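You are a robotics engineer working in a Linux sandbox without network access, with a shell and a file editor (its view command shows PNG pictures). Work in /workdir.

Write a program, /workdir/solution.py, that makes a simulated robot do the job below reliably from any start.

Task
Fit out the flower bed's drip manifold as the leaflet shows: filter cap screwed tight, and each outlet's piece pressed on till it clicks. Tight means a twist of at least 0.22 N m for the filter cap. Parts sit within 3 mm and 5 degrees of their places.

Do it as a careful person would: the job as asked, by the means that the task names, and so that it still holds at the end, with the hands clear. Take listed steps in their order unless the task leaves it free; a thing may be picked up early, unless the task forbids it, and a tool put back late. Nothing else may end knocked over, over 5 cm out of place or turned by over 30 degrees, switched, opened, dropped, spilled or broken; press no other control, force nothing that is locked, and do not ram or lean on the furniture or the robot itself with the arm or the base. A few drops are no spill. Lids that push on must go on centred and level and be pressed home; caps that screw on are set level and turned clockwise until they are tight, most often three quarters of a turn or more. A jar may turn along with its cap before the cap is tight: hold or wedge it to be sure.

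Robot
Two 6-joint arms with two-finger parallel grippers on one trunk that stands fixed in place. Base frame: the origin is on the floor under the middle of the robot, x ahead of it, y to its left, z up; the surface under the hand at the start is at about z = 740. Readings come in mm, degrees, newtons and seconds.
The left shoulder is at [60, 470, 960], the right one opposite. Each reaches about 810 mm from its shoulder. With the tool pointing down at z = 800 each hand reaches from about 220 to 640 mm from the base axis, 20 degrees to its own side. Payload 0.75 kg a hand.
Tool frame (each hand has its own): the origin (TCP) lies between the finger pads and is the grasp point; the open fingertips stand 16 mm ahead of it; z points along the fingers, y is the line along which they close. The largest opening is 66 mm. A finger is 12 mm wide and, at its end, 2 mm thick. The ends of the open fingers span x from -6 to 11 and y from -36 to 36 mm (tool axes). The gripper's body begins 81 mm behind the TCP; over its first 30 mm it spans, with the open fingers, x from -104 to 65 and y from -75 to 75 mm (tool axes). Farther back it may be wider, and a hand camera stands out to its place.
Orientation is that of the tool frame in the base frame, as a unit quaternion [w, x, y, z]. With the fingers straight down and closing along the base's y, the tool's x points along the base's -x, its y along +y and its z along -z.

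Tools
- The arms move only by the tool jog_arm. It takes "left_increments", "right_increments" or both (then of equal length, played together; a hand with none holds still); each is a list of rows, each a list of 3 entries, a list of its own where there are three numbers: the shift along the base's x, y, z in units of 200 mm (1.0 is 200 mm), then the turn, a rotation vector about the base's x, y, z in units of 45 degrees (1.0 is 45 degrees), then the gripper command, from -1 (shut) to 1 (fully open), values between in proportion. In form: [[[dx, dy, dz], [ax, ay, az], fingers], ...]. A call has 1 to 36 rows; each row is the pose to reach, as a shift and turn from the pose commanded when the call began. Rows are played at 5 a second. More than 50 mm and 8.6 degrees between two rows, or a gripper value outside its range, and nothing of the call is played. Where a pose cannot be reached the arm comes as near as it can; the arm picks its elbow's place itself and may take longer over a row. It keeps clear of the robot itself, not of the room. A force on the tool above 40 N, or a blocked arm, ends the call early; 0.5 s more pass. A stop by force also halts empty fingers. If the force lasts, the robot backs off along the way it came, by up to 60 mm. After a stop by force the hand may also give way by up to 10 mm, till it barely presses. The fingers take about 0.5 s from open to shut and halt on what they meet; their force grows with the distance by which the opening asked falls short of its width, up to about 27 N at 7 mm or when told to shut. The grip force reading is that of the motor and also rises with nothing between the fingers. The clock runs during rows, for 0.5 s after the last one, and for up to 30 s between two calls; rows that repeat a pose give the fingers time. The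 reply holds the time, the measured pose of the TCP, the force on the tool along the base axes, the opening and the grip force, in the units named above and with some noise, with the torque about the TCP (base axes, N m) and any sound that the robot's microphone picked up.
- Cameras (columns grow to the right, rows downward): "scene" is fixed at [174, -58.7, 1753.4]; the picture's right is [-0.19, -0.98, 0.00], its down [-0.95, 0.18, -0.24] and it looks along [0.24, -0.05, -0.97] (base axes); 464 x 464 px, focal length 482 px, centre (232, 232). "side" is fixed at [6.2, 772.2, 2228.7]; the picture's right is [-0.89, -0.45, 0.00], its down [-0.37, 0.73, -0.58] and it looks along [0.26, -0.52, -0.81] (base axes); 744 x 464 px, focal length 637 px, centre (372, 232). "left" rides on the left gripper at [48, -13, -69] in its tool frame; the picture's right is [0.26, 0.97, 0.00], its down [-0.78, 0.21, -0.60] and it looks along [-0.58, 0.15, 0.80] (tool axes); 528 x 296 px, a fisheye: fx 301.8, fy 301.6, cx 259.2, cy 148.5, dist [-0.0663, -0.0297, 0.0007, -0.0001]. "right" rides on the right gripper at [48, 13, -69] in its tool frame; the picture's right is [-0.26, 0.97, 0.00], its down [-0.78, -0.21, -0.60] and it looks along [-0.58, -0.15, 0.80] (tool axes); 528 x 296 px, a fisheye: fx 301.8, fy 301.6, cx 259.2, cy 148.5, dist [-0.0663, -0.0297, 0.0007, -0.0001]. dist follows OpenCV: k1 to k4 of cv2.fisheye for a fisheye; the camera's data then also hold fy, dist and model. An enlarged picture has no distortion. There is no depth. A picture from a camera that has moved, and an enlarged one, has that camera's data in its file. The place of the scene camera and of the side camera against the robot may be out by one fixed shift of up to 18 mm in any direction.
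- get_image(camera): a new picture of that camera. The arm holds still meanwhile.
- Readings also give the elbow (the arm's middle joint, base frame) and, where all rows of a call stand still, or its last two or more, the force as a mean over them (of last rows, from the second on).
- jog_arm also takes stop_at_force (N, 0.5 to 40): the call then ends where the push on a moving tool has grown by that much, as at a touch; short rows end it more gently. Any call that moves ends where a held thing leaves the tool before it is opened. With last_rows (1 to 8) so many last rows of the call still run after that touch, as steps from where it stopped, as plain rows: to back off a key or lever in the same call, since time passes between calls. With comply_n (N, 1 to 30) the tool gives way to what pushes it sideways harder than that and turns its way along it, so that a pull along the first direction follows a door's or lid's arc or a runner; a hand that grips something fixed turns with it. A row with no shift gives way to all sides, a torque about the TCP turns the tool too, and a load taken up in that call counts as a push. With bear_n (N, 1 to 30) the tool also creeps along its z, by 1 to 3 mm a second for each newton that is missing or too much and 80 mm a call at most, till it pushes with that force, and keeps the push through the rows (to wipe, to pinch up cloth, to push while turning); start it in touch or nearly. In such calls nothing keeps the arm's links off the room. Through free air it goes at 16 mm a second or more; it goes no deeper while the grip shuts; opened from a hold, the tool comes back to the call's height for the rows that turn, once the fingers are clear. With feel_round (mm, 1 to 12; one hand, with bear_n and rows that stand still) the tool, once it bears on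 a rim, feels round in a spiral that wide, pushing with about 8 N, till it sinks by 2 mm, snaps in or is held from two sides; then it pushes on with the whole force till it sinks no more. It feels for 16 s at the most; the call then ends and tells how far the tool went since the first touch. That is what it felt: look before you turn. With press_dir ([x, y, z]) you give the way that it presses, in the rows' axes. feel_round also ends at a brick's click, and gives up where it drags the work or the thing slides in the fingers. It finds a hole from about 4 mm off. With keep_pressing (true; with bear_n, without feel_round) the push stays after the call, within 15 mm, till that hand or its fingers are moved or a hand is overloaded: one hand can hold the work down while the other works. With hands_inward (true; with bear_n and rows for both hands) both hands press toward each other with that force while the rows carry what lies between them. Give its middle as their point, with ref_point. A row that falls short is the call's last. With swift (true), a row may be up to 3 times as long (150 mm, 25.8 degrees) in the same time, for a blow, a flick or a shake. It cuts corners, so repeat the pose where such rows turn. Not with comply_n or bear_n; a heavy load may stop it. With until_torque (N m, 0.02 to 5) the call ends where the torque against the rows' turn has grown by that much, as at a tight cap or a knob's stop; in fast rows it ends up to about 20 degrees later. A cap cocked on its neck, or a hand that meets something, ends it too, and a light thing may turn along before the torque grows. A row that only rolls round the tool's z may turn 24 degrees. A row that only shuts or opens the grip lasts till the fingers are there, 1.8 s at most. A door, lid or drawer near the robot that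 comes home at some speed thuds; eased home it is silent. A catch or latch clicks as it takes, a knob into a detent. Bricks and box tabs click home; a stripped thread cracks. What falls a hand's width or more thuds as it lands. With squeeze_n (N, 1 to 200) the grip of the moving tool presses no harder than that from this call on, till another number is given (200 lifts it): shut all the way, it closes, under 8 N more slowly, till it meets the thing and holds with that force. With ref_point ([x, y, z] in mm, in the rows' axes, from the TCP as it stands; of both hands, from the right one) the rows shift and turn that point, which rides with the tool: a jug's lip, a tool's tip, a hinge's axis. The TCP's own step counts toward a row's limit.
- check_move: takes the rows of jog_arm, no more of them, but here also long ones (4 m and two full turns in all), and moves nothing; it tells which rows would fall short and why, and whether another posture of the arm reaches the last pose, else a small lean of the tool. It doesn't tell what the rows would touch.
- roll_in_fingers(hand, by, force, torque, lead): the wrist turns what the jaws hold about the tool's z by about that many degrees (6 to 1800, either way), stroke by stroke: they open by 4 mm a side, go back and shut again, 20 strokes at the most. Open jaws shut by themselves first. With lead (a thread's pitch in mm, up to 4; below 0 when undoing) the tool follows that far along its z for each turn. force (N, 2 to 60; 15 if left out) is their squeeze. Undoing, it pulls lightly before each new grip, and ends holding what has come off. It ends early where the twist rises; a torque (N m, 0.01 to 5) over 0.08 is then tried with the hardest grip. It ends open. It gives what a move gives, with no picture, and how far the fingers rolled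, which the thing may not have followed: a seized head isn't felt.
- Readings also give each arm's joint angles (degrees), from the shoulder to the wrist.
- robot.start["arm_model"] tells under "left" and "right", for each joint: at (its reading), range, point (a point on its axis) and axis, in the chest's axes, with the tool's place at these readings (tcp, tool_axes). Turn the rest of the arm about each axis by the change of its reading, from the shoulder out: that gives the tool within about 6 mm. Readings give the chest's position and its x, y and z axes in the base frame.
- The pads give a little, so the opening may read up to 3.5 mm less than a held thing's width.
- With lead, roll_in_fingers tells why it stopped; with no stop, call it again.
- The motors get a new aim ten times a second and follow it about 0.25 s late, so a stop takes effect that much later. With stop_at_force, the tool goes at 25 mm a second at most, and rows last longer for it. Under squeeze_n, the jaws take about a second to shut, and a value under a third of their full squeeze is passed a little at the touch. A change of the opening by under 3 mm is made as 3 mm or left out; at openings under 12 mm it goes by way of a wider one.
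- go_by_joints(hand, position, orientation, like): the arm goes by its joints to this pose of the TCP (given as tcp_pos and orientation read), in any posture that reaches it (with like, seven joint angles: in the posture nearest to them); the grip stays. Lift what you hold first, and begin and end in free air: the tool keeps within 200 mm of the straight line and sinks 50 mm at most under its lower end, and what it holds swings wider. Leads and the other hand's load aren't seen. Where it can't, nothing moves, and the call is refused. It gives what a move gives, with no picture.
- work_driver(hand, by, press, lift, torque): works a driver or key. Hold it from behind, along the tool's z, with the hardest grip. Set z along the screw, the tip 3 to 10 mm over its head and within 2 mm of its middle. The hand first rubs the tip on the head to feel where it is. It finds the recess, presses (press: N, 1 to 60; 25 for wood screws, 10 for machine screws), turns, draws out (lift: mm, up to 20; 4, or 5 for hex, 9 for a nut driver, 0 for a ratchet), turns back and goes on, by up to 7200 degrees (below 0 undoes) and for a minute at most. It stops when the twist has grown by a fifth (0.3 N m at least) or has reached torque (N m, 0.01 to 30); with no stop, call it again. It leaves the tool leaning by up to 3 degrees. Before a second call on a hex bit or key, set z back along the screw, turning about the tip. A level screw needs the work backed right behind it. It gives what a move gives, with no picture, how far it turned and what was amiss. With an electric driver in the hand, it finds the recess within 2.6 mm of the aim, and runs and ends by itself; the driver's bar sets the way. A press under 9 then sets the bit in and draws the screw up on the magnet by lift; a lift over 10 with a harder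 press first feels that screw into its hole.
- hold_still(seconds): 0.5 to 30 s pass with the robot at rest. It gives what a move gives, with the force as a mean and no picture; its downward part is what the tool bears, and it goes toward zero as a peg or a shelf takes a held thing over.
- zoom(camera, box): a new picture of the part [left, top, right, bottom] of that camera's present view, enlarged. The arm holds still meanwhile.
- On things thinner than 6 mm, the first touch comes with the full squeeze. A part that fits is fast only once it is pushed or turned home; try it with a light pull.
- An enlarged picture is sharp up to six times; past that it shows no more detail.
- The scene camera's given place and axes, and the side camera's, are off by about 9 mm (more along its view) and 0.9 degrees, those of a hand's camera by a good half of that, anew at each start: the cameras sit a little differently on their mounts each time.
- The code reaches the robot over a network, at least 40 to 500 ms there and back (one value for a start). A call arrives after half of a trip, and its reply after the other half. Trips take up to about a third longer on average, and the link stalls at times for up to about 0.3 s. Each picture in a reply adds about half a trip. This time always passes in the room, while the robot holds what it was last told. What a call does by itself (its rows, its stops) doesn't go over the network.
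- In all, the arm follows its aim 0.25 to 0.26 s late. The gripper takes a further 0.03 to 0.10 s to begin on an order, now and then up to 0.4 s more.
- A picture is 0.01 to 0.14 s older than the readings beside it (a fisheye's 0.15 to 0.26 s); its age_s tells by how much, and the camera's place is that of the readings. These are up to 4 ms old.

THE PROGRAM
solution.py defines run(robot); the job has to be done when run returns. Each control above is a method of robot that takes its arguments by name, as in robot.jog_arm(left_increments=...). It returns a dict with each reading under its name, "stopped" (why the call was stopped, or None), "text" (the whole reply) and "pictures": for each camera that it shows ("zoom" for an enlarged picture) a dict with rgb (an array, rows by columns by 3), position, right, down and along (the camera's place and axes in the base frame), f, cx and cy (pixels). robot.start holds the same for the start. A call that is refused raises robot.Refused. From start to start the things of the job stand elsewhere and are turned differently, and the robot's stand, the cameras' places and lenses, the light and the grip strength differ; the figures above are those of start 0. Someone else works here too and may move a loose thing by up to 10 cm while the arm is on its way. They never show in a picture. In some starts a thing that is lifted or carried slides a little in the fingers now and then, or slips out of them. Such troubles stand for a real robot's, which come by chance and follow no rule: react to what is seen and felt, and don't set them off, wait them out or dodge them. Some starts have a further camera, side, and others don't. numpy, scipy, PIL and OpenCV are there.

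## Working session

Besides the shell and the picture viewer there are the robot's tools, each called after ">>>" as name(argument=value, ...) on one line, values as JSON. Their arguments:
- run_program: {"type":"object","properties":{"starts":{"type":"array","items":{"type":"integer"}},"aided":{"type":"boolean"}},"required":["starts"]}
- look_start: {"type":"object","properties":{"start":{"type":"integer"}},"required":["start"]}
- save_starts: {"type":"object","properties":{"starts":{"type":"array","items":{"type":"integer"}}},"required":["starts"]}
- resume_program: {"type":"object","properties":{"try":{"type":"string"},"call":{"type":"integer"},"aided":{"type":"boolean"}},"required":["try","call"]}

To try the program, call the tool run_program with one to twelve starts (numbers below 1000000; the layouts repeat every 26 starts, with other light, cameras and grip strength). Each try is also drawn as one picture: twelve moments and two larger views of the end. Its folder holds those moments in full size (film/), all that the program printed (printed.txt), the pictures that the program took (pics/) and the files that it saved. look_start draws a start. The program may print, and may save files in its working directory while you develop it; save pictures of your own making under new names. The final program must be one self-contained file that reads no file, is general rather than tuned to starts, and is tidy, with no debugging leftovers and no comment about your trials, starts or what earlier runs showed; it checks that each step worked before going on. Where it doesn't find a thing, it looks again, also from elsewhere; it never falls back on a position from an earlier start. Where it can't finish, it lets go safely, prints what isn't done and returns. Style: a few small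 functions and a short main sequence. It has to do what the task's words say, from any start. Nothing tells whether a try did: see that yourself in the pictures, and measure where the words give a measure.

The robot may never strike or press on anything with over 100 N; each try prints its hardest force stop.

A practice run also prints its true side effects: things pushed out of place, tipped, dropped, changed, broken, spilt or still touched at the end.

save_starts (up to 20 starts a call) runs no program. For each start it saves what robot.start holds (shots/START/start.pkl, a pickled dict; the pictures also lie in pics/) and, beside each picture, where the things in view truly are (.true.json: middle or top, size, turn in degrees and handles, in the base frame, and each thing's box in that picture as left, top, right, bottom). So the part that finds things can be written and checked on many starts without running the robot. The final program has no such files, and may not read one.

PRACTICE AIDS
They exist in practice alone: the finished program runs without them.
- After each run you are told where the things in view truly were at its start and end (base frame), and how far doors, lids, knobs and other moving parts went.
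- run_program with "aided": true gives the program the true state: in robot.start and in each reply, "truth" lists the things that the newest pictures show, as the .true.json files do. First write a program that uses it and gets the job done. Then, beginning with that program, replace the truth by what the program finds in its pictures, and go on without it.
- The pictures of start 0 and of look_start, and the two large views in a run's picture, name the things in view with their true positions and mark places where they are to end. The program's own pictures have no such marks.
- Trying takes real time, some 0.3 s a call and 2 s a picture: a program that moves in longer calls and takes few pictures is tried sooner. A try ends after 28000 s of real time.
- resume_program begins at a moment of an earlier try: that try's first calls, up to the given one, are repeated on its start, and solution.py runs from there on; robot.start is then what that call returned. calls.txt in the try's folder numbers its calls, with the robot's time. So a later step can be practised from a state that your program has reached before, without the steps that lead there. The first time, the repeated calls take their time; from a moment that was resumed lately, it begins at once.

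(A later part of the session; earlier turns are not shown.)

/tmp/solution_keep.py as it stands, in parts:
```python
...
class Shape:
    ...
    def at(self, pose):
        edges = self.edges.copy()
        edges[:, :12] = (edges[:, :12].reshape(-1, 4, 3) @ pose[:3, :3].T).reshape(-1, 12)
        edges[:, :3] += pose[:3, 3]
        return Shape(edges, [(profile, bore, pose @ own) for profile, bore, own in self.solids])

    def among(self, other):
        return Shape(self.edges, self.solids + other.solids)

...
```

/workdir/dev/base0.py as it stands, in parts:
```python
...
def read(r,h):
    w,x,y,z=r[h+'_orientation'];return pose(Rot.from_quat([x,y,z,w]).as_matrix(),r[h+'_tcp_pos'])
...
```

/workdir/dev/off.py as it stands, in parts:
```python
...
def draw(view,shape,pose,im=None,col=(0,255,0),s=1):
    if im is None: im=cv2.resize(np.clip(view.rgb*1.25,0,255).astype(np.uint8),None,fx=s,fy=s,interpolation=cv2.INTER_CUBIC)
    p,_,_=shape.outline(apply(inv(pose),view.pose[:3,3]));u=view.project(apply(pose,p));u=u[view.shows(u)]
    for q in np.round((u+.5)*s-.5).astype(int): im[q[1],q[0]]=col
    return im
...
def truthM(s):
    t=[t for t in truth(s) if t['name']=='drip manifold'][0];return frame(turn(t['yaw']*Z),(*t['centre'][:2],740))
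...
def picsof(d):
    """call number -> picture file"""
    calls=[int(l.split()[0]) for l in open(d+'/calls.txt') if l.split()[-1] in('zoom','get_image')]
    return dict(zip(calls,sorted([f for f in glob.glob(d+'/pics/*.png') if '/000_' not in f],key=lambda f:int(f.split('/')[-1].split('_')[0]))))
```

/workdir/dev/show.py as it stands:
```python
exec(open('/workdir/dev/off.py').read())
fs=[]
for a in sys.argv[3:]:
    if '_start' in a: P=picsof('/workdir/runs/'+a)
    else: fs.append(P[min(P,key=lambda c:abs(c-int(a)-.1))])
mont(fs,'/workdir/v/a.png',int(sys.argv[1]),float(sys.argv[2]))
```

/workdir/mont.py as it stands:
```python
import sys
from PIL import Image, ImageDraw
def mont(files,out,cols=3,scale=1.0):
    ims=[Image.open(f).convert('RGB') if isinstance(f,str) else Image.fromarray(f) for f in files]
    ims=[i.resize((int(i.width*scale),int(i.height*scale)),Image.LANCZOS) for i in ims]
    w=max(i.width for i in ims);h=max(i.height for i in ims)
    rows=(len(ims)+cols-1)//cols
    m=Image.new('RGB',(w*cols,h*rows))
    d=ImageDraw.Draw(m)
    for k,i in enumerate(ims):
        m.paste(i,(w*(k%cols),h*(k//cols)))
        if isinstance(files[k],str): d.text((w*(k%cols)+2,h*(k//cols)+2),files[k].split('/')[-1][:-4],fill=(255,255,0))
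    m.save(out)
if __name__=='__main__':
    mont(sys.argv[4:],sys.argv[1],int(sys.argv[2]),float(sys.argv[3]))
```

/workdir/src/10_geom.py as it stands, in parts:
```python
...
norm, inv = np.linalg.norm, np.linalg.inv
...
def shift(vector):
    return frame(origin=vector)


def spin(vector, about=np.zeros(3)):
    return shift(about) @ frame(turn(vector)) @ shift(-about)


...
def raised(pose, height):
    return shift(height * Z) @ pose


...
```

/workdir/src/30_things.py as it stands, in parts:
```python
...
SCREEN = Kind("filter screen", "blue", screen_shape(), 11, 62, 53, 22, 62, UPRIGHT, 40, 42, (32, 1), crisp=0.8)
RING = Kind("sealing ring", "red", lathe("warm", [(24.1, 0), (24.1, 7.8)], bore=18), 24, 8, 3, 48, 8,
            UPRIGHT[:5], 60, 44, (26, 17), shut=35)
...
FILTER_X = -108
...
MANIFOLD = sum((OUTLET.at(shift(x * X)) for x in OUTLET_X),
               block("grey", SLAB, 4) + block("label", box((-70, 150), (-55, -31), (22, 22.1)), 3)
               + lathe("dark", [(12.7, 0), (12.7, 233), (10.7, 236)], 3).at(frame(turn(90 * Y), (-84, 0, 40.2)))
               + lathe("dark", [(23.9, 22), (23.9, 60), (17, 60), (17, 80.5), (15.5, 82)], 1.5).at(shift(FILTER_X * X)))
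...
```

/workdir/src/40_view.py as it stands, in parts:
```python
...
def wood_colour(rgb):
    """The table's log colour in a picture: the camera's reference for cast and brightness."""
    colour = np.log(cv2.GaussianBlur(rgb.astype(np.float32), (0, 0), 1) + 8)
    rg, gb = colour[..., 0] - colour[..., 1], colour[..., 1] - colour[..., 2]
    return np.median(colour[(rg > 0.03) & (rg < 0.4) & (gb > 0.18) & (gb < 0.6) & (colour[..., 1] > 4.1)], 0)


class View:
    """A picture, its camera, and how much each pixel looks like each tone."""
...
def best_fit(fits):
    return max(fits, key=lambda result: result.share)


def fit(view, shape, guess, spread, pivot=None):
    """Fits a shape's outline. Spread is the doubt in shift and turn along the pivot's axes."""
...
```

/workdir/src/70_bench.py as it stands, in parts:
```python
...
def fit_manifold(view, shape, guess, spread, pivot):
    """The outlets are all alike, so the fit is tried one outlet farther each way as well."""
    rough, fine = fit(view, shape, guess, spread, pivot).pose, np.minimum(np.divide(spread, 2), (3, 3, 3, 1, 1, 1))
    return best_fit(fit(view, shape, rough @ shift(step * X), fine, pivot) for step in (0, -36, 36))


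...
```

```bash
cd /workdir && cat dev/m_ring.py; cat src/40_view.py; cat src/20_shapes.py
```

```text
_set_on = set_on
def set_on(bench, arm, seat):
    if seat.kind is not RING:
        return _set_on(bench, arm, seat)
    goal = line_up(bench, arm, seat)
    spot = (goal @ arm.load.pose)[:3, 3]
    ey = unit(goal[:3, 1] * (1, 1, 0)); ex = np.cross(Z, ey)
    def state(tag):
        see_hold(bench, arm)
        c, t, _ = TRUTH('sealing ring')[0]
        off = arm.held.pose[:3, 3] - spot; z = arm.held.pose[:3, 2]
        return '%s seen %.1f %.1f z%.1f lean %.0f %.0f true z%.0f t%d' % (tag, off @ ex, off @ ey, off[2], 57 * z @ ex, 57 * z @ ey, c[2] - 804, t)
    for dx, dy in ((0, 0), (2, 0), (-2, 0), (0, 2), (0, -2), (3, 0), (-3, 0)):
        arm.touch(raised(goal, 29))
        see_hold(bench, arm)
        upright = turn(swing(arm.held.pose[:3, 2], Z)) @ arm.held.pose[:3, :3]
        goal = frame(upright, spot) @ inv(arm.load.pose)
        g = shift(dx * ex + dy * ey) @ goal
        arm.settle(raised(g, 25), 0.6, arm.load.pose[:3, 3])
        out = [state('at25')]
        out.append(state('18:%d' % sink(bench, arm, raised(g, 18))))
        z = arm.held.pose[:3, 2] * (1, 1, 0)
        if norm(z) > 0.08:
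            g = shift(-2.5 * unit(z)) @ g
            arm.touch(raised(g, 18))
            out.append(state('shift'))
        out.append(state('10:%d' % sink(bench, arm, raised(g, 10))))
        print(dx, dy, ' | '.join(out), TRUTH('drip manifold')[0][0][:2])
    let_go(arm)
    raise KeyboardInterrupt
_run0 = run
def run(robot):
    try: _run0(robot)
    except KeyboardInterrupt: pass


# ---------------------------------------------------------------- fitting shapes to pictures
def ramp(value, zero, one):
    return np.clip((value - zero) / (one - zero), 0, 1)


def wood_colour(rgb):
    """The table's log colour in a picture: the camera's reference for cast and brightness."""
    colour = np.log(cv2.GaussianBlur(rgb.astype(np.float32), (0, 0), 1) + 8)
    rg, gb = colour[..., 0] - colour[..., 1], colour[..., 1] - colour[..., 2]
    return np.median(colour[(rg > 0.03) & (rg < 0.4) & (gb > 0.18) & (gb < 0.6) & (colour[..., 1] > 4.1)], 0)


class View:
    """A picture, its camera, and how much each pixel looks like each tone."""

    def __init__(self, picture, wood, pose=None):
        axes = np.c_[picture["right"], picture["down"], picture["along"]]
        self.pose = frame(turn(turn_of(axes)), picture["position"]) if pose is None else pose
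        self.focal, self.centre = picture["f"], np.array([picture["cx"], picture["cy"]]) - 0.5
        self.rgb = cv2.GaussianBlur(picture["rgb"].astype(np.float32), (0, 0), 0.7)
        self.size = np.array(self.rgb.shape[1::-1])
        self.free = np.ones(self.rgb.shape[:2], np.uint8)
        r, g, b = np.moveaxis(np.log(self.rgb + 8) - wood, -1, 0)
        grey = ramp(b - r, 0.08, 0.4) * ramp(b - r, 1.0, 0.75) * ramp(g - r, 0.55, 0.35)
        self.timber = (ramp(np.hypot(r - g, g - b), 0.25, 0.12) * ramp(g, -1.0, -0.7)).astype(np.float32)
        self.tones = np.stack([
            ramp(np.maximum(r + 0.15, g), -0.15, -0.95),
            ramp(g - b, 0.1, 0.6) * ramp(r - g, -0.3, -0.1),
            grey * ramp(g, -1.1, -0.8),
            grey * ramp(g, -0.3, 0.45) * 2,
            grey * ramp(g, -0.35, 0.2),
            ramp(r - g, 0.12, 0.5) * ramp(r - 2 * g + b, 0.05, 0.35),
            ramp(g - r, 0.25, 0.65) * ramp(g - b, -0.2, 0.0),
            ramp(b - r, 0.65, 1.15) * ramp(b - g, 0.35, 0.5),
            ramp(r - b, 0.2, 0.7) * ramp(r - g, 0.1, 0.25) * ramp(g - b, 0.05, 0.25),
            ramp(r - g, 0.03, 0.33),
        ]).astype(np.float32)

    def project(self, points):
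        local = apply(inv(self.pose), points)
        return self.centre + self.focal * local[..., :2] / np.maximum(local[..., 2:], 1)

    def ground(self, pixels, height):
        """Where the lines of sight through pixels meet a level plane."""
        flat = (np.asarray(pixels, float) - self.centre) / self.focal
        rays = flat @ self.pose[:3, :2].T + self.pose[:3, 2]
        return self.pose[:3, 3] + rays * (height - self.pose[2, 3]) / np.minimum(rays[..., 2:], -1e-3)

    def shows(self, pixels):
        u, v = np.clip(pixels, 0, self.size - 1).astype(int).T
        return ((pixels > 3) & (pixels < self.size - 4)).all(-1) & (self.free[v, u] > 0)

    def cover(self, points, margin=3):
        """Leaves out what lies behind the convex body with these corners."""
        hull = cv2.convexHull(np.clip(self.project(points), -9000, 9000).astype(np.int32))
        cv2.fillConvexPoly(self.free, hull, 0)
        cv2.polylines(self.free, [hull], True, 0, 2 * margin)


def sample(image, pixels):
    return cv2.remap(image, pixels.astype(np.float32), None, cv2.INTER_LINEAR, borderMode=cv2.BORDER_REPLICATE)


def edge_strength(view, pixels, normals, tones, offsets, rim):
    """Along each normal, how clearly the picture steps out of the wanted tone (offsets 0.5 px apart).
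    A step counts for less if the tone shows only `rim` pixels inside it, as at a glossy edge."""
    line = pixels[:, None] + normals[:, None] * offsets[:, None]
    aside = normals[:, None, ::-1] * [1.2, -1.2]
    rgb = sum(sample(view.rgb, line + k * aside) for k in (-1, 0, 1)) / 3
    step = np.r_[1, 1, 1, 1, 0, 0, 0, -1, -1, -1, -1] / 4
    contrast = 1.5 * norm(ndimage.correlate1d(np.log(rgb + 8), step, 1, mode="nearest"), axis=-1)
    drop, deep = contrast.copy(), contrast.copy()
    for t in set(tones) - {TONES.index("any")}:
        own = tones == t
        tone, inside = (sample(view.tones[t], line[own] - depth * normals[own, None]) for depth in (0, rim))
        drop[own] = ndimage.correlate1d(tone, step, mode="nearest")
        deep[own] = np.minimum(deep[own], inside + ndimage.correlate1d(tone, np.minimum(step, 0), mode="nearest"))
    slope = norm(np.gradient(rgb, axis=1), axis=-1)
    crest = slope / np.maximum(ndimage.maximum_filter1d(slope, 13), 2.5)
    return np.maximum(ramp(drop, 0.08, 0.3), 0.8 * ramp(deep, 0.12, 0.35)) * crest ** 2


def nudged(pivot, change):
    return pivot @ frame(turn(change[3:]), change[:3]) @ inv(pivot)


def edge_terms(view, shape, pose, pivot, spread, reach):
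    """Edge strengths across the visible outline, and how far each point moves per unit of spread."""
    points, out, tones = shape.outline(apply(inv(pose), view.pose[:3, 3]))
    points, out = apply(pose, points), out @ pose[:3, :3].T
    seen = view.shows(view.project(points))
    if seen.sum() < 12:
        return None
    points, out, tones = points[seen], out[seen], tones[seen]
    pixels = view.project(points)
    tangents = unit(view.project(points + 0.1 * np.cross(out, unit(points - view.pose[:3, 3]))) - pixels)
    normals = tangents[:, ::-1] * [1, -1]
    normals *= np.sign((normals * (view.project(points + 0.1 * out) - pixels)).sum(1, keepdims=True))
    moves = np.stack([((view.project(apply(nudged(pivot, d), points)) - pixels) * normals).sum(1) * 100
                      for d in np.diag(spread) / 100], 1)
    reach = np.ceil(np.clip(reach * np.percentile(norm(moves, axis=1), 80), 7, 110))
    offsets = np.arange(-reach, reach + 0.1, 0.5)
    rim = 2 * view.focal / norm(points - view.pose[:3, 3], axis=1).mean()
    return edge_strength(view, pixels, normals, tones, offsets, rim), offsets, moves, pixels, tones


def search_step(strength, offsets, moves, width):
    """The change that lays most of the outline on edges, by an ever finer random search."""
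    random, rows = np.random.default_rng(0), np.arange(0, len(moves), len(moves) // 220 + 1)
    scale, kept = np.median(norm(moves, axis=1)), np.zeros((1, 6))
    for count, keep in ((2500, 40), (1600, 20), (1200, 10), (800, 5), (500, 1)):
        blur = max(0.16 * width * scale, 0.7) * 2
        soft = ndimage.gaussian_filter1d(ndimage.maximum_filter1d(strength[rows], int(2 * blur) | 1), blur * 0.7)
        tries = np.vstack([kept, np.resize(kept, (count, 6)) + random.normal(0, width, (count, 6))])
        index = np.clip((tries @ moves[rows].T - offsets[0]) * 2 + 0.5, 0, len(offsets) - 1).astype(int)
        score = soft[np.arange(len(rows)), index].mean(1) - 0.002 * (tries ** 2).sum(1)
        kept, width = tries[np.argsort(-score)[:keep]], width * 0.5
    return kept[0]


def polish_step(strength, offsets, moves, total):
    """The least-squares change towards the nearest edges, and how well each point is then borne out."""
    change = np.zeros(6)
    for width in (3.0, 2.0, 1.5, 1.2, 1.2):
        near = strength * np.exp(-0.5 * ((offsets - (moves @ change)[:, None]) / width) ** 2)
        peak = strength ** 2 * (abs(offsets - offsets[near.argmax(1)][:, None]) < 1.6) + 1e-9
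        found = (peak * offsets).sum(1) / peak.sum(1)
        weight = near.max(1) / (1 + ((found - moves @ change) / (0.6 * width)) ** 2) / 4
        change = np.linalg.solve(moves.T * weight @ moves + np.eye(6), moves.T @ (weight * found) - total)
    return change, near.max(1)


@dataclass
class Fit:
    pose: np.ndarray
    share: float = 0.0
    count: float = 0.0


def best_fit(fits):
    return max(fits, key=lambda result: result.share)


def fit(view, shape, guess, spread, pivot=None):
    """Fits a shape's outline. Spread is the doubt in shift and turn along the pivot's axes."""
    pivot, spread, total = guess if pivot is None else pivot, np.array(spread, float), np.zeros(6)
    for width in (1.0, 0.3, 0, 0):
        move = nudged(pivot, total * spread)
        terms = edge_terms(view, shape, move @ guess, move @ pivot, spread, 3 * width)
        if terms is None:
            return Fit(guess)
        if width:
            total += search_step(*terms[:3], width)
        else:
            change, support = polish_step(*terms[:3], total)
            total += change
    result = Fit(nudged(pivot, total * spread) @ guess, support.mean(), support.sum())
    DBG_FIT(view, shape, guess, result, terms, support, total * spread)
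    return result


# ---------------------------------------------------------------- shapes of the things
TONES = ("dark", "brass", "grey", "label", "white", "red", "green", "blue", "orange", "warm", "any")


@dataclass
class Shape:
    """Edge samples (point, tangent, both face normals, tone) and the solids that may hide them."""
    edges: np.ndarray
    solids: list = field(default_factory=list)

    def __add__(self, other):
        return Shape(np.vstack([self.edges, other.edges]), self.solids + other.solids)

    def at(self, pose):
        edges = self.edges.copy()
        edges[:, :12] = (edges[:, :12].reshape(-1, 4, 3) @ pose[:3, :3].T).reshape(-1, 12)
        edges[:, :3] += pose[:3, 3]
        return Shape(edges, [(profile, bore, pose @ own) for profile, bore, own in self.solids])

    def among(self, other):
        return Shape(self.edges, self.solids + other.solids)

    def hides(self, points, eye):
        rays = points[:, None] + unit(eye - points)[:, None] * np.geomspace(1, 130, 36)[:, None]
        hidden = np.zeros(len(points), bool)
        for profile, bore, pose in self.solids:
            x, y, z = np.moveaxis(apply(inv(pose), rays), -1, 0)
            radius = np.interp(z, profile[:, 1], profile[:, 0], left=0, right=0)
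            hidden |= ((np.hypot(x, y) < radius - 0.15) & (np.hypot(x, y) >= 1.01 * bore)).any(1)
        return hidden

    def outline(self, eye):
        """The silhouette seen from eye: points, outward normals and the tone inside."""
        sight = eye - self.edges[:, :3]
        e = self.edges[(sight * self.edges[:, 6:9]).sum(1) * (sight * self.edges[:, 9:12]).sum(1) < 0]
        e = e[~self.hides(e[:, :3], eye)]
        out = unit(np.cross(e[:, 3:6], eye - e[:, :3]))
        out *= np.sign((out * (e[:, 6:9] + e[:, 9:12])).sum(1, keepdims=True))
        return e[:, :3], out, e[:, 12].astype(int)


def edge_rows(tone, *vectors):
    rows = np.concatenate(np.broadcast_arrays(*vectors), -1).reshape(-1, 12)
    return np.c_[rows, np.full(len(rows), TONES.index(tone))]


def lathe(tone, profile, step=1.0, bore=0):
    """A solid of revolution about z; the profile lists (radius, height) from the bottom up."""
    profile = np.array(profile, float)
    closed = np.vstack([[0, profile[0, 1]], profile, [0, profile[-1, 1]]])
    faces = unit(np.diff(closed, axis=0))[:, ::-1] * [1, -1]

    def around(rz, angles):
        return np.c_[rz[0] * np.cos(angles), rz[0] * np.sin(angles), np.full(len(angles), rz[1])]

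    rows = []
    rims = [((bore, profile[0, 1]), (-1, 0), (0, -1)), ((bore, profile[-1, 1]), (0, 1), (-1, 0))]
    for corner, below, above in [*zip(profile, faces, faces[1:]), *rims]:
        if below[0] * above[1] - below[1] * above[0] > 0:
            a = np.linspace(0, 2 * np.pi, int(2 * np.pi * corner[0] / step), endpoint=False)
            rows.append(edge_rows(tone, around(corner, a), around((1, 0), a + np.pi / 2),
                                  around(below, a), around(above, a)))
    a, half = np.radians(np.arange(0, 360, 6)), np.radians(3)
    for low, high, face in zip(profile, profile[1:], faces[1:]):
        count = int(norm(high - low) / step + 0.7) * (high[1] > low[1])
        rows += [edge_rows(tone, around(low + (high - low) * (i + 0.5) / count, a), around(high - low, a),
                           around(face, a - half), around(face, a + half)) for i in range(count)]
    return Shape(np.vstack(rows), [(profile, bore, frame())])


def box(xs, ys, zs):
    return np.array(list(product(xs, ys, zs)), float)


def block(tone, corners, step):
    """A six-sided solid from its eight corners, ordered as box() gives them."""
    rows, middle = [], corners.mean(0)
    for axis, i, j in product(range(3), (0, 1), (0, 1)):
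        c = np.moveaxis(corners.reshape(2, 2, 2, 3), axis, 0)
        (start, end), normals = c[:, i, j], []
        for side in (c[0, 1 - i, j], c[0, i, 1 - j]):
            normal = unit(np.cross(end - start, side - start))
            normals.append(normal * np.sign(normal @ (start - middle)))
        count = int(norm(end - start) / step + 0.7)
        places = (np.arange(count)[:, None] + 0.5) / max(count, 1)
        rows.append(edge_rows(tone, start + places * (end - start), end - start, *normals))
    return Shape(np.vstack(rows))
```

```bash
cd /workdir && python3 dev/show.py 3 0.9 032_start696343 116 117 126 131 132 032_start155029 149
```

```text
(no output)
```

View /workdir/v/a.png

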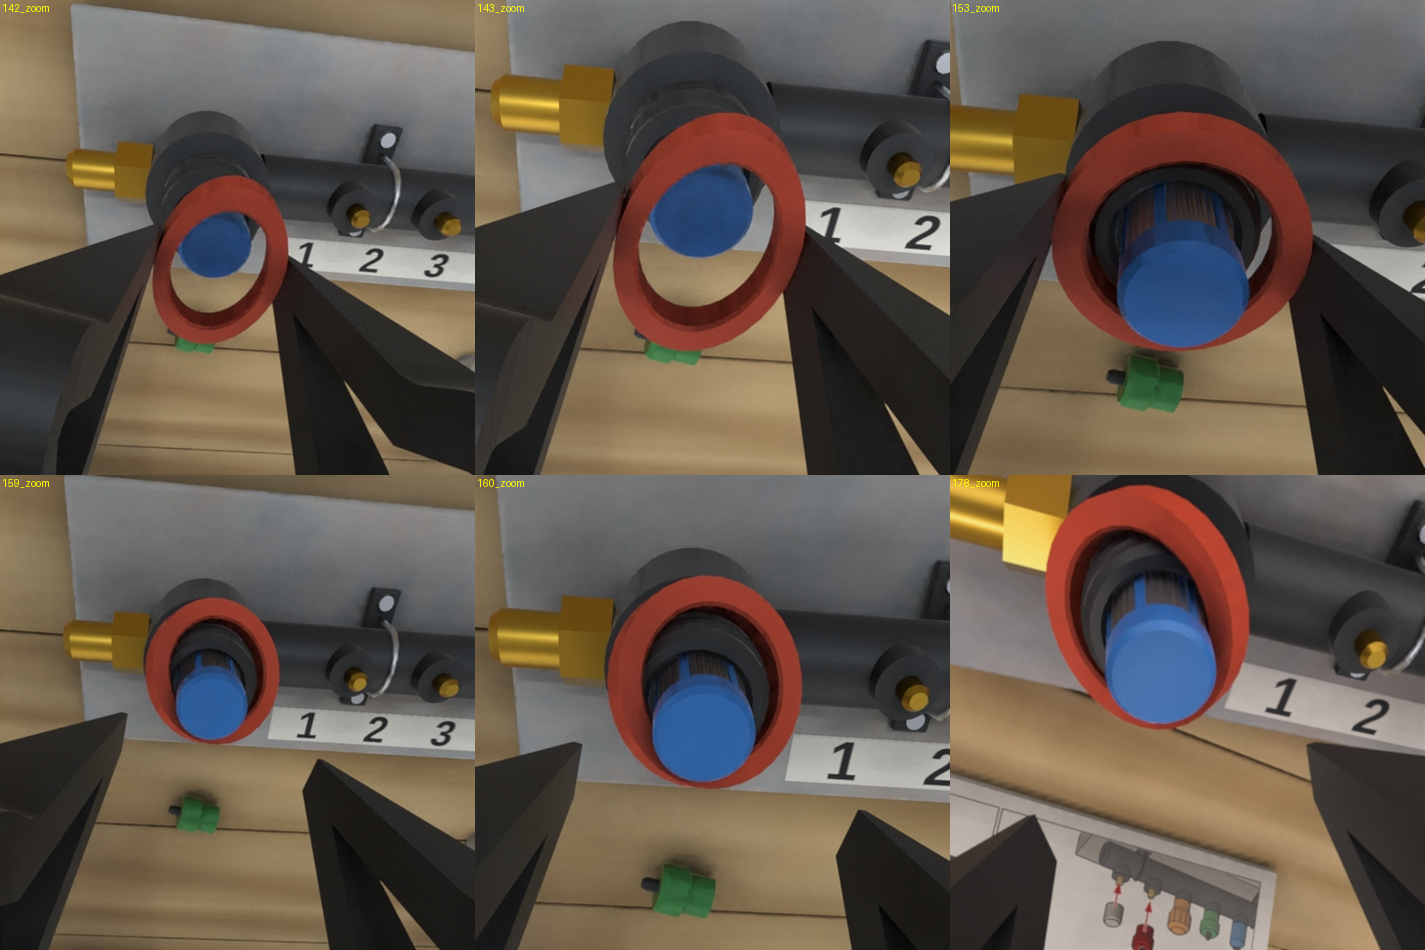

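```bash
cd /workdir && cat dev/off.py; ls dev; cat dev/data.py
```

```text
import sys,glob,pickle,time;sys.path[:0]=['/workdir/dev','/workdir']
from cam import *
from mont import mont
LAST={}
def DBG_FIT(view,shape,guess,res,terms,support,ch): LAST.update(terms=terms,support=support,change=ch)
def DBG(*a): pass
def DBG_IMG(*a): pass
DBG_LOOK=DBG_NOTE=DBG_FOLLOW=DBG_SAVE=DBG_IMG
for f in sorted(glob.glob('/workdir/src/*.py')): exec(compile(open(f).read(),f,'exec'))
def draw(view,shape,pose,im=None,col=(0,255,0),s=1):
    if im is None: im=cv2.resize(np.clip(view.rgb*1.25,0,255).astype(np.uint8),None,fx=s,fy=s,interpolation=cv2.INTER_CUBIC)
    p,_,_=shape.outline(apply(inv(pose),view.pose[:3,3]));u=view.project(apply(pose,p));u=u[view.shows(u)]
    for q in np.round((u+.5)*s-.5).astype(int): im[q[1],q[0]]=col
    return im
def bundle(make,dims,items,free,iters=6,prior=3.):
    """items: list of [view,pose,spread,pivot]; refines dims and poses together"""
    for it in range(iters):
        sh=make(dims);n=len(free);H=np.eye(n)/prior**2;g=np.zeros(n);shares=[]
        ds=[]
        for k in free:
            for e in (.003,-.003):
                s2=make({**dims,k:dims[k]+e})
                if s2.edges.shape==sh.edges.shape: ds.append((s2.edges[:,:3]-sh.edges[:,:3])/e);break
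        from scipy.spatial import cKDTree
        tree=cKDTree(sh.edges[:,:3]);back=[]
        for item in items:
            view,pose,spread,pivot=item;spread=np.array(spread,float)
            st,off,mv,pix,tones=edge_terms(view,sh,pose,pivot,spread,1.0)
            p,out,_=sh.outline(apply(inv(pose),view.pose[:3,3]));seen=view.shows(view.project(apply(pose,p)));p=p[seen];out=out[seen];idx=tree.query(p)[1]
            P=apply(pose,p);O=out@pose[:3,:3].T
            t=unit(view.project(P+.1*np.cross(O,unit(P-view.pose[:3,3])))-pix);nn=t[:,::-1]*[1,-1]
            sc=abs(((view.project(P+.01*O)-pix)*nn).sum(1))*100
            D=np.stack([(d[idx]*out).sum(1)*sc for d in ds],1)
            wd=np.maximum(1.2,sc*2.0*0.6**it)[:,None]
            near=st*np.exp(-.5*(off/wd)**2);peak=st**2*(abs(off-off[near.argmax(1)][:,None])<1.6)+1e-9;found=(peak*off).sum(1)/peak.sum(1)
            w=near.max(1)/(1+(found/wd[:,0])**2);shares.append(near.max(1).mean())
            A=inv(mv.T*w@mv+np.eye(6));B=mv.T*w@D;a=mv.T@(w*found)
            H+=D.T*w@D-B.T@A@B;g+=D.T@(w*found)-B.T@A@a;back.append((A,B,a,spread))
        x=np.linalg.solve(H,g)
        for k,v in zip(free,x): dims[k]+=v
        for item,(A,B,a,spread) in zip(items,back): item[1]=nudged(item[3],A@(a-B@x)*spread)@item[1]
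    print({k:round(float(v),2) for k,v in dims.items()},np.array(shares))
def defish(p,f=300,n=528,cy=330):
    u,v=np.meshgrid((np.arange(n)+.5-264)/f,(np.arange(n)+.5-cy)/f);r=np.hypot(u,v);t=np.arctan(r);k=p['dist'];td=t*(1+k[0]*t**2+k[1]*t**4+k[2]*t**6+k[3]*t**8)
    im=cv2.remap(p['rgb'],(p['cx']-.5+p['f']*td*u/r).astype(np.float32),(p['cy']-.5+p['fy']*td*v/r).astype(np.float32),cv2.INTER_CUBIC,borderMode=cv2.BORDER_REPLICATE)
    return {**p,'rgb':im,'f':f,'cx':264,'cy':cy}
def readp(r,h):
    w,x,y,z=r[h+'_orientation'];return frame(Rotation.from_quat([x,y,z,w]).as_matrix(),r[h+'_tcp_pos'])
def truth(s):
    th={}
    for f in sorted(glob.glob(f'/workdir/shots/{s%26}/pics/*.true.json')):
        for t in json.load(open(f))['things']: th[(t['name'],tuple(t['centre']))]=t
    return list(th.values())
def truthM(s):
    t=[t for t in truth(s) if t['name']=='drip manifold'][0];return frame(turn(t['yaw']*Z),(*t['centre'][:2],740))
def recs(d):
    f=open(d+'/rec.pkl','rb');out=[]
    while True:
        try: out.append(pickle.load(f))
        except EOFError: return out
def startof(s): return pickle.load(open(f'/workdir/shots/{s%26}/start.pkl','rb'))
class Fake:
    def __init__(s,n): s.start=startof(n)
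def true_bench(s):
    b=Bench(Fake(s));b.manifold=truthM(s)
    f=find_leaflet(b.cameras['scene']);b.leaflet=frame(turn(heading(f.pose[:3,0])*Z),(*f.pose[:2,3],TABLE))
    order={'filter screen':[SCREEN],'sealing ring':[RING],'filter cap':[CAP],'dripper':[RED_DRIPPER,GREEN_DRIPPER,RED_DRIPPER],'sprayer':[SPRAYER],'bubbler':[BUBBLER],'stopper':[STOPPER]}
    for t in truth(s):
        if order.get(t['name']):
            k=order[t['name']].pop(0)
            b.loose.append(Part(k,resting(k,t['centre'],90 if t['tilt']>45 else 0,t['yaw']+(-102 if k is SPRAYER else 180))))
    return b
STEPS_=[(SCREEN,FILTER_X),(RING,FILTER_X),(CAP,FILTER_X),*zip(OUTLET_PIECES,OUTLET_X)]
def picsof(d):
    """call number -> picture file"""
    calls=[int(l.split()[0]) for l in open(d+'/calls.txt') if l.split()[-1] in('zoom','get_image')]
    return dict(zip(calls,sorted([f for f in glob.glob(d+'/pics/*.png') if '/000_' not in f],key=lambda f:int(f.split('/')[-1].split('_')[0]))))
base0.py
cam.py
data.py
dbg.py
ed.py
final_v1.py
m_b.py
m_cal.py
m_drop.py
m_h.py
m_k.py
m_n.py
m_r.py
m_ring.py
m_ring2.py
m_s.py
m_two.py
m_x.py
mounts5.pkl
moves.py
off.py
poses6.pkl
show.py
t_bundle.py
t_cal.py
t_cap.py
t_end.py
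t_hard.py
t_hold.py
t_plan.py
t_plan2.py
t_rec.py
t_rec2.py
t_res.py
t_scr.py
t_stop.py
t_stop2.py
exec(open('/workdir/dev/off.py').read())
def records(pattern,names=('pick','hold','on seat','seat'),kind=None):
    """recorded fits: dicts with run, call, name, kind, view(), guess, pose, share, tool"""
    out=[]
    for d in sorted(glob.glob('/workdir/runs/'+pattern)):
        if not os.path.exists(d+'/log.txt'): continue
        P=picsof(d);lines={}
        for l in open(d+'/log.txt'):
            if l.startswith('#'): lines.setdefault(int(l.split()[0][1:]),[]).append(l)
        woods={};side=None;tr=None;width=0
        for name,call,x in recs(d):
            if name=='note': side=x[0];width=x[6]
            if name=='truth': tr=x
            if name!='img' or x[0] not in names: continue
            k=[k for k in KINDS if any(' %s %s '%(x[0],k.name) in l for l in lines.get(call,[]))]
            k=k[0] if k else None
            if kind and k not in kind: continue
            def view(d=d,f=P[call],x=x,side=side,woods=woods):
                if side not in woods: woods[side]=wood_colour(np.array(Image.open(d+'/pics/000_%s.png'%side).convert('RGB')))
                p=json.load(open(f[:-4]+'.json'));p['rgb']=np.array(Image.open(f).convert('RGB'))
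                v=View(p,woods[side],x[1]);v.free=np.unpackbits(x[3])[:v.free.size].reshape(v.free.shape);v.raw=p['rgb'];return v
            out.append(dict(run=d.split('/')[-1],call=call,name=x[0],kind=k,view=view,cam=x[1],guess=x[2][0][0],pose=x[2][0][1],share=x[2][0][2],side=side,truth=tr,width=width))
    return out
import os,json
from PIL import Image
```

```bash
cd /workdir && cat > /tmp/r1.py <<'E'
exec(open('/workdir/dev/data.py').read())
np.set_printoptions(precision=2,suppress=True,linewidth=200)
d='/workdir/runs/032_start696343';P=picsof(d)
def V(c):
    f=P[c];p=json.load(open(f[:-4]+'.json'));p['rgb']=np.array(Image.open(f).convert('RGB'))
    side='left' if p['position'][1]>0 else 'right'
    return View(p,wood_colour(np.array(Image.open(d+'/pics/000_%s.png'%side).convert('RGB'))))
M=truthM(696343)
sh=MANIFOLD+SCREEN.shape.at(shift((FILTER_X,0,40)))
v=V(116);print(v.pose,M)
r=fit_manifold(v,sh,M,(14,14,9,3,3,4),v.pose);print(r.share,r.pose)
M=r.pose
out=[]
for c in (126,132):
    v=V(c)
    r=fit(v,sh,M,(1.5,1.5,1.5,.3,.3,.3),M@shift((FILTER_X,0,60)));Mc=r.pose
    place=Mc@shift((FILTER_X,0,60));print(c,r.share,(Mc-M)[:3,3],'cam',(inv(place)@v.pose)[:3,3])
    shape=RING.shape.among(sh.at(inv(shift((FILTER_X,0,60)))))
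    fits=[fit(v,shape,raised(place,h)@spin(t*X)@spin(u*Y),(2,2,3,6,6,0)) for h in (13,17,22) for t in (-15,0,15) for u in (-15,0,15)]
    for f in sorted(fits,key=lambda f:-f.share)[:6]:
        q=inv(place)@f.pose;print('  ',round(f.share,2),q[:3,3],57*q[:2,2])
    f=best_fit(fits)
    im=draw(v,shape,f.pose);im=draw(v,sh,Mc,im,(255,255,0));Image.fromarray(im).save('/tmp/o%d.png'%c);out.append('/tmp/o%d.png'%c)
mont(out,'/workdir/v/a.png',2,1.3)
E
python3 /tmp/r1.py; grep -h -B3 -A6 " rim " runs/030_*/log.txt | grep -E "rim|hold|on seat" | cut -c1-150 | head -70
```

```text
[[  0.13  -0.84  -0.53 534.2 ]
 [ -0.99  -0.11  -0.07 105.7 ]
 [  0.     0.53  -0.85 938.6 ]
 [  0.     0.     0.     1.  ]] [[  0.   1.   0. 490.]
 [ -1.   0.   0.   0.]
 [  0.   0.   1. 740.]
 [  0.   0.   0.   1.]]
0.5374392434433933 [[  0.03   1.    -0.06 495.3 ]
 [ -1.     0.03  -0.03 -11.25]
 [ -0.02   0.06   1.   725.56]
 [  0.     0.     0.     1.  ]]
126 0.48899901456523154 [-2.89 -0.48 -0.39] cam [-11.85  53.13 115.95]
   0.72 [ 0.68 -0.13 19.62] [-0.88 -1.26]
   0.72 [ 0.66 -0.1  19.57] [-0.71 -1.4 ]
   0.72 [ 0.66 -0.12 19.59] [-0.74 -1.27]
   0.72 [ 0.67 -0.13 19.57] [-0.74 -1.25]
   0.72 [ 0.66 -0.11 19.62] [-0.76 -1.29]
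   0.72 [ 0.69 -0.12 19.64] [-0.92 -1.28]
132 0.5491189884670669 [ 1.47  1.21 -0.93] cam [-12.44  54.78 169.12]
   0.76 [ 0.84  0.42 13.51] [18.48 23.79]
   0.76 [ 0.84  0.44 13.59] [18.62 23.85]
   0.63 [ 1.55  1.94 14.75] [-22.56   3.35]
   0.62 [ 1.63  2.19 15.51] [-22.65   1.75]
   0.61 [ 2.48  0.16 12.  ] [-24.41   7.92]
   0.6 [ 2.36 -0.25 10.91] [-23.35   8.19]
#108 268s hold sealing ring 0.76 130.71 [-0.4  0.1  0.1  0.5 -0.   0.2] width 45.90 32.90
#108 268s rim -3.65 0.61
#114 282s on seat sealing ring 0.78 155.88 [ 0.  -1.2 -0.5  0.5 -0.8 -0. ]
#103 266s hold sealing ring 0.68 142.08 [-0.1  0.   0.5 -0.   0.3  0.1] width 45.40 30.70
#103 266s rim -3.87 0.35
#109 275s on seat sealing ring 0.82 168.53 [-0.1 -0.6 -0.8 -0.4 -0.5  0. ]
#127 334s hold sealing ring 0.72 133.15 [ 0.7 -0.  -0.4 -1.2 -5.6  0.2] width 45.80 28.30
#127 334s rim -2.92 5.81
#133 345s on seat sealing ring 0.81 162.92 [ 0.5 -0.2 -0.3  1.3 -0.5 -0. ]
#109 279s hold sealing ring 0.70 112.25 [-0.3  0.7  1.   1.8 -0.6 -1.1] width 45.20 30.00
#109 279s rim -4.38 2.16
#115 289s on seat sealing ring 0.76 147.07 [ 1.1  0.4 -0.2 -0.3 -0.2 -0. ]
#104 280s hold sealing ring 0.77 130.27 [ 0.2  0.1 -0.5  0.4 -0.  -0.6] width 46.50 32.60
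#104 280s rim -2.18 0.77
#110 289s on seat sealing ring 0.65 99.96 [-1.3  0.4  0.7 -1.3 -0.3  0. ]
#110 314s hold sealing ring 0.76 141.55 [-0.   0.   0.1  0.9  0.   0.1] width 45.80 32.80
#110 314s rim -3.73 0.85
#117 332s on seat sealing ring 0.82 162.80 [ 0.6 -0.7 -0.8  1.   0.5  0. ]
#118 345s hold sealing ring 0.88 129.65 [-0.3  0.6  0.7  0.5 -0.2 -0.9] width 45.50 33.00
#118 345s rim -5.84 1.08
#124 357s on seat sealing ring 0.72 96.82 [-0.7 -0.4 -0.   0.  -1.   0. ]
#99 282s hold sealing ring 0.81 169.74 [ 0.2 -0.1 -0.5  0.4  1.  -0. ] width 46.40 33.50
#99 282s rim -2.04 0.96
#105 293s on seat sealing ring 0.81 161.35 [ -0.6  -0.6  10.5   4.1  18.3 134.5]
#114 314s hold sealing ring 0.72 120.28 [-0.1  0.2 -0.1  0.9 -3.4 -0. ] width 45.50 33.10
#114 314s rim -4.54 3.36
#120 324s on seat sealing ring 0.79 158.48 [-0.8  1.3 -1.6 -0.6  0.1 -0. ]
#143 396s hold sealing ring 0.69 109.96 [-0.3 -0.4  0.7 -1.4  0.1 -0.1] width 45.50 27.90
#143 396s rim -6.90 1.63
#149 407s on seat sealing ring 0.77 153.01 [-1.   0.5 -0.8  0.4  0.3 -0. ]
#101 268s hold sealing ring 0.73 127.80 [-0.4  0.2  0.9  0.7  0.2  0.2] width 45.20 28.90
#101 268s rim -5.91 0.56
#108 284s on seat sealing ring 0.88 174.63 [ 0.3  0.1 -0.5 -0.5 -2.1 -0. ]
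#105 316s hold sealing ring 0.81 125.45 [ 0.2  0.2 -0.5  0.6  0.1 -0.6] width 46.60 32.80
#105 316s rim -3.39 1.00
#112 333s on seat sealing ring 0.81 159.56 [-1.  -0.8 -0.3 -0.7 -0.9 -0. ]
```

```bash
cd /workdir && cat > dev/t_rim.py <<'E'
import glob,sys,re
out=[]
for f in sorted(sum((glob.glob('/workdir/runs/%s/log.txt'%p) for p in sys.argv[1:]),[])):
    rim=None;low=[]
    for l in open(f):
        if ' lower sealing ring' in l: low.append(l.split('ring')[1].split('w')[0].strip())
        if ' rim ' in l: rim=(rim or [])+[l.split()[3:5]]
        if 'on seat sealing ring' in l and rim:
            out.append((float(rim[-1][0]),f.split('/')[-2],rim,l.split('ring')[1].strip(),len(low),low[-1]));rim=None;low=[]
for o in sorted(out): print(*o)
E
python3 dev/t_rim.py '02[6-9]*' '03*'; grep -v " mv " runs/030_start715/log.txt | sed -n '/PLAN sealing/,/PLAN filter cap/p' | cut -c1-170
```

```text
-7.75 027_start12 [['-7.75', '1.18']] 0.66 86.51 [-0.1 -0.4  0.  -0.6 -2.  -0. ] 3 [ 1.22 -0.19 -3.35]
-6.93 029_start390 [['-6.93', '1.00']] 0.73 116.30 [-0.3 -0.5  0.6 -3.   0.4 -0. ] 4 [-1.4   0.16 -2.74]
-6.9 030_start775 [['-6.90', '1.63']] 0.77 153.01 [-1.   0.5 -0.8  0.4  0.3 -0. ] 2 [-1.52 -0.72 -1.9 ]
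-6.67 026_start14 [['-6.67', '0.74']] 0.83 162.82 [ 0.3 -0.1 -0.7 -1.3 -0.1 -0. ] 3 [ 0.7  -0.71 -1.79]
-6.0 033_start155029 [['-6.00', '1.04']] 0.69 107.97 [-0.9  0.8  1.9  0.8 -0.9 -0. ] 3 [-0.85 -1.3  -0.79]
-5.91 030_start802 [['-5.91', '0.56']] 0.88 174.63 [ 0.3  0.1 -0.5 -0.5 -2.1 -0. ] 2 [-0.13 -0.13 -0.69]
-5.85 026_start12 [['-5.85', '0.20']] 0.61 79.51 [-0.2  0.1  0.2 -0.8 -2.1  0. ] 3 [ 0.06  1.28 -2.76]
-5.85 028_start82 [['-5.85', '2.66']] 0.74 143.86 [-0.1 -0.3  0.1 -0.2  0.1  0. ] 3 [-0.88 -0.13 -1.04]
-5.84 030_start688 [['-5.84', '1.08']] 0.72 96.82 [-0.7 -0.4 -0.   0.  -1.   0. ] 2 [-1.05  0.2  -1.05]
-5.51 027_start22 [['-5.51', '0.85']] 0.84 171.86 [ 0.3  1.2 -0.3 -0.3 -0.3 -0. ] 2 [ 0.15 -0.12 -1.41]
-5.41 027_start23 [['-5.41', '0.50']] 0.81 164.17 [ 1.6 -0.6 -0.8  0.4  0.1  0. ] 2 [-0.97  0.98 -0.64]
-5.15 027_start18 [['-5.15', '0.89']] 0.87 174.99 [-0.7 -0.1 -0.7  0.8 -0.8  0. ] 3 [-0.37  0.66 -0.85]
-5.04 029_start356 [['-5.04', '0.79']] 0.78 155.47 [-0.3 -1.2 -0.9 -0.  -0.8  0. ] 2 [ 0.6  -0.27 -0.85]
-4.98 029_start423 [['-4.98', '1.37']] 0.80 160.31 [-1.  -0.3 -0.3  0.3 -0.   0. ] 2 [-0.03  0.06 -0.44]
-4.91 026_start8 [['-4.91', '0.90']] 0.82 162.62 [-1.4 -0.6 -0.3  0.6  0.2  0. ] 3 [-0.44 -0.66 -0.5 ]
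-4.9 028_start260 [['-4.90', '0.85']] 0.84 125.90 [ 0.4  0.9  0.1 -3.6  0.4 -0. ] 2 [-0.4   0.13 -1.07]
-4.81 028_start337 [['-4.81', '1.18']] 0.79 118.54 [ 0.   0.1  0.1 -1.6  0.9 -0. ] 2 [ 0.27  0.46 -0.89]
-4.7 026_start13 [['-4.70', '0.44']] 0.83 166.01 [-0.5 -0.1 -0.6  0.3 -1.5  0. ] 3 [-0.49  0.06 -0.04]
-4.67 028_start197 [['-4.67', '0.97']] 0.77 150.07 [ 0.6 -0.8 -0.6  0.4  0.2 -0. ] 2 [-0.04  0.54 -0.35]
-4.65 027_start21 [['-4.65', '1.08']] 0.80 158.23 [-0.9 -0.5 -0.9  0.4  0.3  0. ] 2 [ 0.26 -0.3  -0.8 ]
-4.65 028_start289 [['-4.65', '0.84']] 0.77 154.66 [ 1.1 -0.1 -0.6  0.5  0.6  0. ] 2 [-0.32  0.73 -0.51]
-4.54 030_start742 [['-4.54', '3.36']] 0.79 158.48 [-0.8  1.3 -1.6 -0.6  0.1 -0. ] 4 [-1.01  0.71 -0.64]
-4.49 028_start356 [['-4.49', '0.60']] 0.76 150.35 [-0.6 -0.3 -0.9  0.5 -0.8  0. ] 3 [-0.32  0.83 -0.17]
-4.38 030_start607 [['-4.38', '2.16']] 0.76 147.07 [ 1.1  0.4 -0.2 -0.3 -0.2 -0. ] 2 [-0.27 -0.16  0.47]
-4.3 028_start163 [['-4.30', '1.05']] 0.84 171.06 [ 0.2  0.4 -0.6  0.6  0.2 -0. ] 2 [ 0.05 -0.46  0.12]
-4.28 028_start224 [['-4.28', '0.82']] 0.83 168.50 [ 0.2  0.  -0.7  1.  -0.2  0. ] 2 [ 0.52 -0.38  0.63]
-4.01 028_start136 [['-4.01', '2.21']] 0.67 97.82 [ 0.1  0.8  0.4  3.4 -0.9  0. ] 2 [-0.58 -0.09  0.41]
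-3.97 027_start24 [['-3.97', '1.11']] 0.75 148.42 [-2.1  0.1 -0.8 -0.4  0.8 -0. ] 2 [0.38 0.14 0.38]
-3.89 026_start10 [['-3.89', '1.79']] 0.82 120.79 [-0.5  0.3  1.9 -4.2 -1.9  0. ] 2 [-0.07 -0.21  0.16]
-3.87 030_start547 [['-3.87', '0.35']] 0.82 168.53 [-0.1 -0.6 -0.8 -0.4 -0.5  0. ] 2 [-0.73 -0.39  0.38]
-3.73 030_start661 [['-3.73', '0.85']] 0.82 162.80 [ 0.6 -0.7 -0.8  1.   0.5  0. ] 2 [-1.02 -0.85 -0.02]
-3.65 030_start538 [['-3.65', '0.61']] 0.78 155.88 [ 0.  -1.2 -0.5  0.5 -0.8 -0. ] 2 [ 0.27 -0.62  0.73]
-3.39 030_start830 [['-3.39', '1.00']] 0.81 159.56 [-1.  -0.8 -0.3 -0.7 -0.9 -0. ] 2 [ 0.27 -0.44  0.93]
-3.36 033_start696343 [['-3.36', '2.17']] 0.83 162.77 [ 0.1  0.  -0.6  2.1  0.4  0. ] 3 [-0.12  0.6   0.74]
-3.07 027_start20 [['-3.07', '0.21']] 0.72 138.84 [-0.7 -0.2 -0.3  0.4 -0.4  0. ] 2 [-0.4   0.73  0.28]
-2.92 030_start580 [['-2.92', '5.81']] 0.81 162.92 [ 0.5 -0.2 -0.3  1.3 -0.5 -0. ] 5 [ 0.06 -0.61  1.45]
-2.84 028_start253 [['-2.84', '0.78']] 0.77 134.52 [ 0.2  0.6 -0.8  0.2 -0.2 -0. ] 2 [ 0.61 -0.56  1.8 ]
-2.66 026_start11 [['-2.66', '1.83']] 0.78 157.35 [-0.5 -1.3 -0.8  0.   0.4 -0. ] 5 [ 0.87 -0.08  1.59]
-2.62 026_start9 [['-2.62', '1.78']] 0.77 150.75 [-0.4  0.9 -0.3 -0.7  0.6 -0. ] 2 [ 0.6  -0.8   1.74]
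-2.57 028_start109 [['-2.57', '0.46']] 0.88 171.00 [-0.4  0.3 -0.7  0.2 -2.6  0. ] 2 [ 0.15 -0.19  1.21]
-2.4 026_start1 [['-2.40', '0.89']] 0.74 145.03 [-0.4 -1.1 -0.9 -0.6 -0.3 -0. ] 2 [ 0.6  -0.47  1.16]
-2.26 027_start17 [['-2.26', '0.20']] 0.68 82.07 [ 0.8  0.1  0.   1.2 -0.3  0. ] 2 [-0.62  0.67  1.26]
-2.21 028_start54 [['-2.21', '0.59']] 0.83 162.54 [-0.7  0.9 -0.4  0.7 -1.1 -0. ] 2 [-0.1  -0.75  1.45]
-2.21 029_start417 [['-2.21', '0.73']] 0.76 152.05 [-0.3 -0.6 -0.8 -0.5 -0.9  0. ] 2 [-1.04  0.82  0.63]
-2.18 030_start634 [['-2.18', '0.77']] 0.65 99.96 [-1.3  0.4  0.7 -1.3 -0.3  0. ] 2 [ 0.23 -0.41  1.18]
-2.04 030_start715 [['-2.04', '0.96']] 0.81 161.35 [ -0.6  -0.6  10.5   4.1  18.3 134.5] 2 [ 0.95 -0.74  1.35]
#80 236s PLAN sealing ring left 0.76 False
#82 242s pick sealing ring 0.91 [ 0.3 -0.7  0.9  0.   0.   0. ]
#87 256s gripped 35.30 2.20 [ 1.37 -1.29  0.74] 0.00
#89 259s hold sealing ring 0.93 217.86 [-1.   0.   0.3 -0.4 -1.2  0.1] width 35.30 1.80
#89 259s gap -3.00
#92 269s seat 0.74 163.95 [-0.3 -0.   0.9  0.1  0.3  0.2]
#93 269s hold sealing ring 0.90 210.70 [ 0.  -0.  -0.  -0.1  0.   0.1] width 35.30 1.50
#93 269s gap -2.98
#96 278s lower sealing ring [ 0.42 -0.37  1.07] w 46.40
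#98 282s lower sealing ring [ 0.95 -0.74  1.35] w 46.40
#99 282s hold sealing ring 0.81 169.74 [ 0.2 -0.1 -0.5  0.4  1.  -0. ] width 46.40 33.50
#99 282s gap -2.53
#99 282s rim -2.04 0.96
#102 289s poise left 0.69 0.00
#104 293s seat 0.70 194.27 [-0.5 -0.6  0.8  0.1  0.2  0.3]
#105 293s on seat sealing ring 0.81 161.35 [ -0.6  -0.6  10.5   4.1  18.3 134.5]
#105 293s poise left 0.16 52.00
#108 305s seat 0.66 484.89 [-0.   0.9  0.4  0.1 -0.1  0.1]
#109 305s on seat sealing ring 0.94 164.85 [  -0.    -0.3   10.5  -14.5   -8.2 -136.6]
#115 322s poise left 0.13 52.00
#117 324s seat 0.68 498.73 [-0.3  0.9  0.4  0.1 -0.1  0.1]
#118 324s on seat sealing ring 0.80 139.68 [ 0.2 -0.5 -0.2  0.6 -0.2 -0. ]
#118 324s PLAN filter cap left 0.91 False
```

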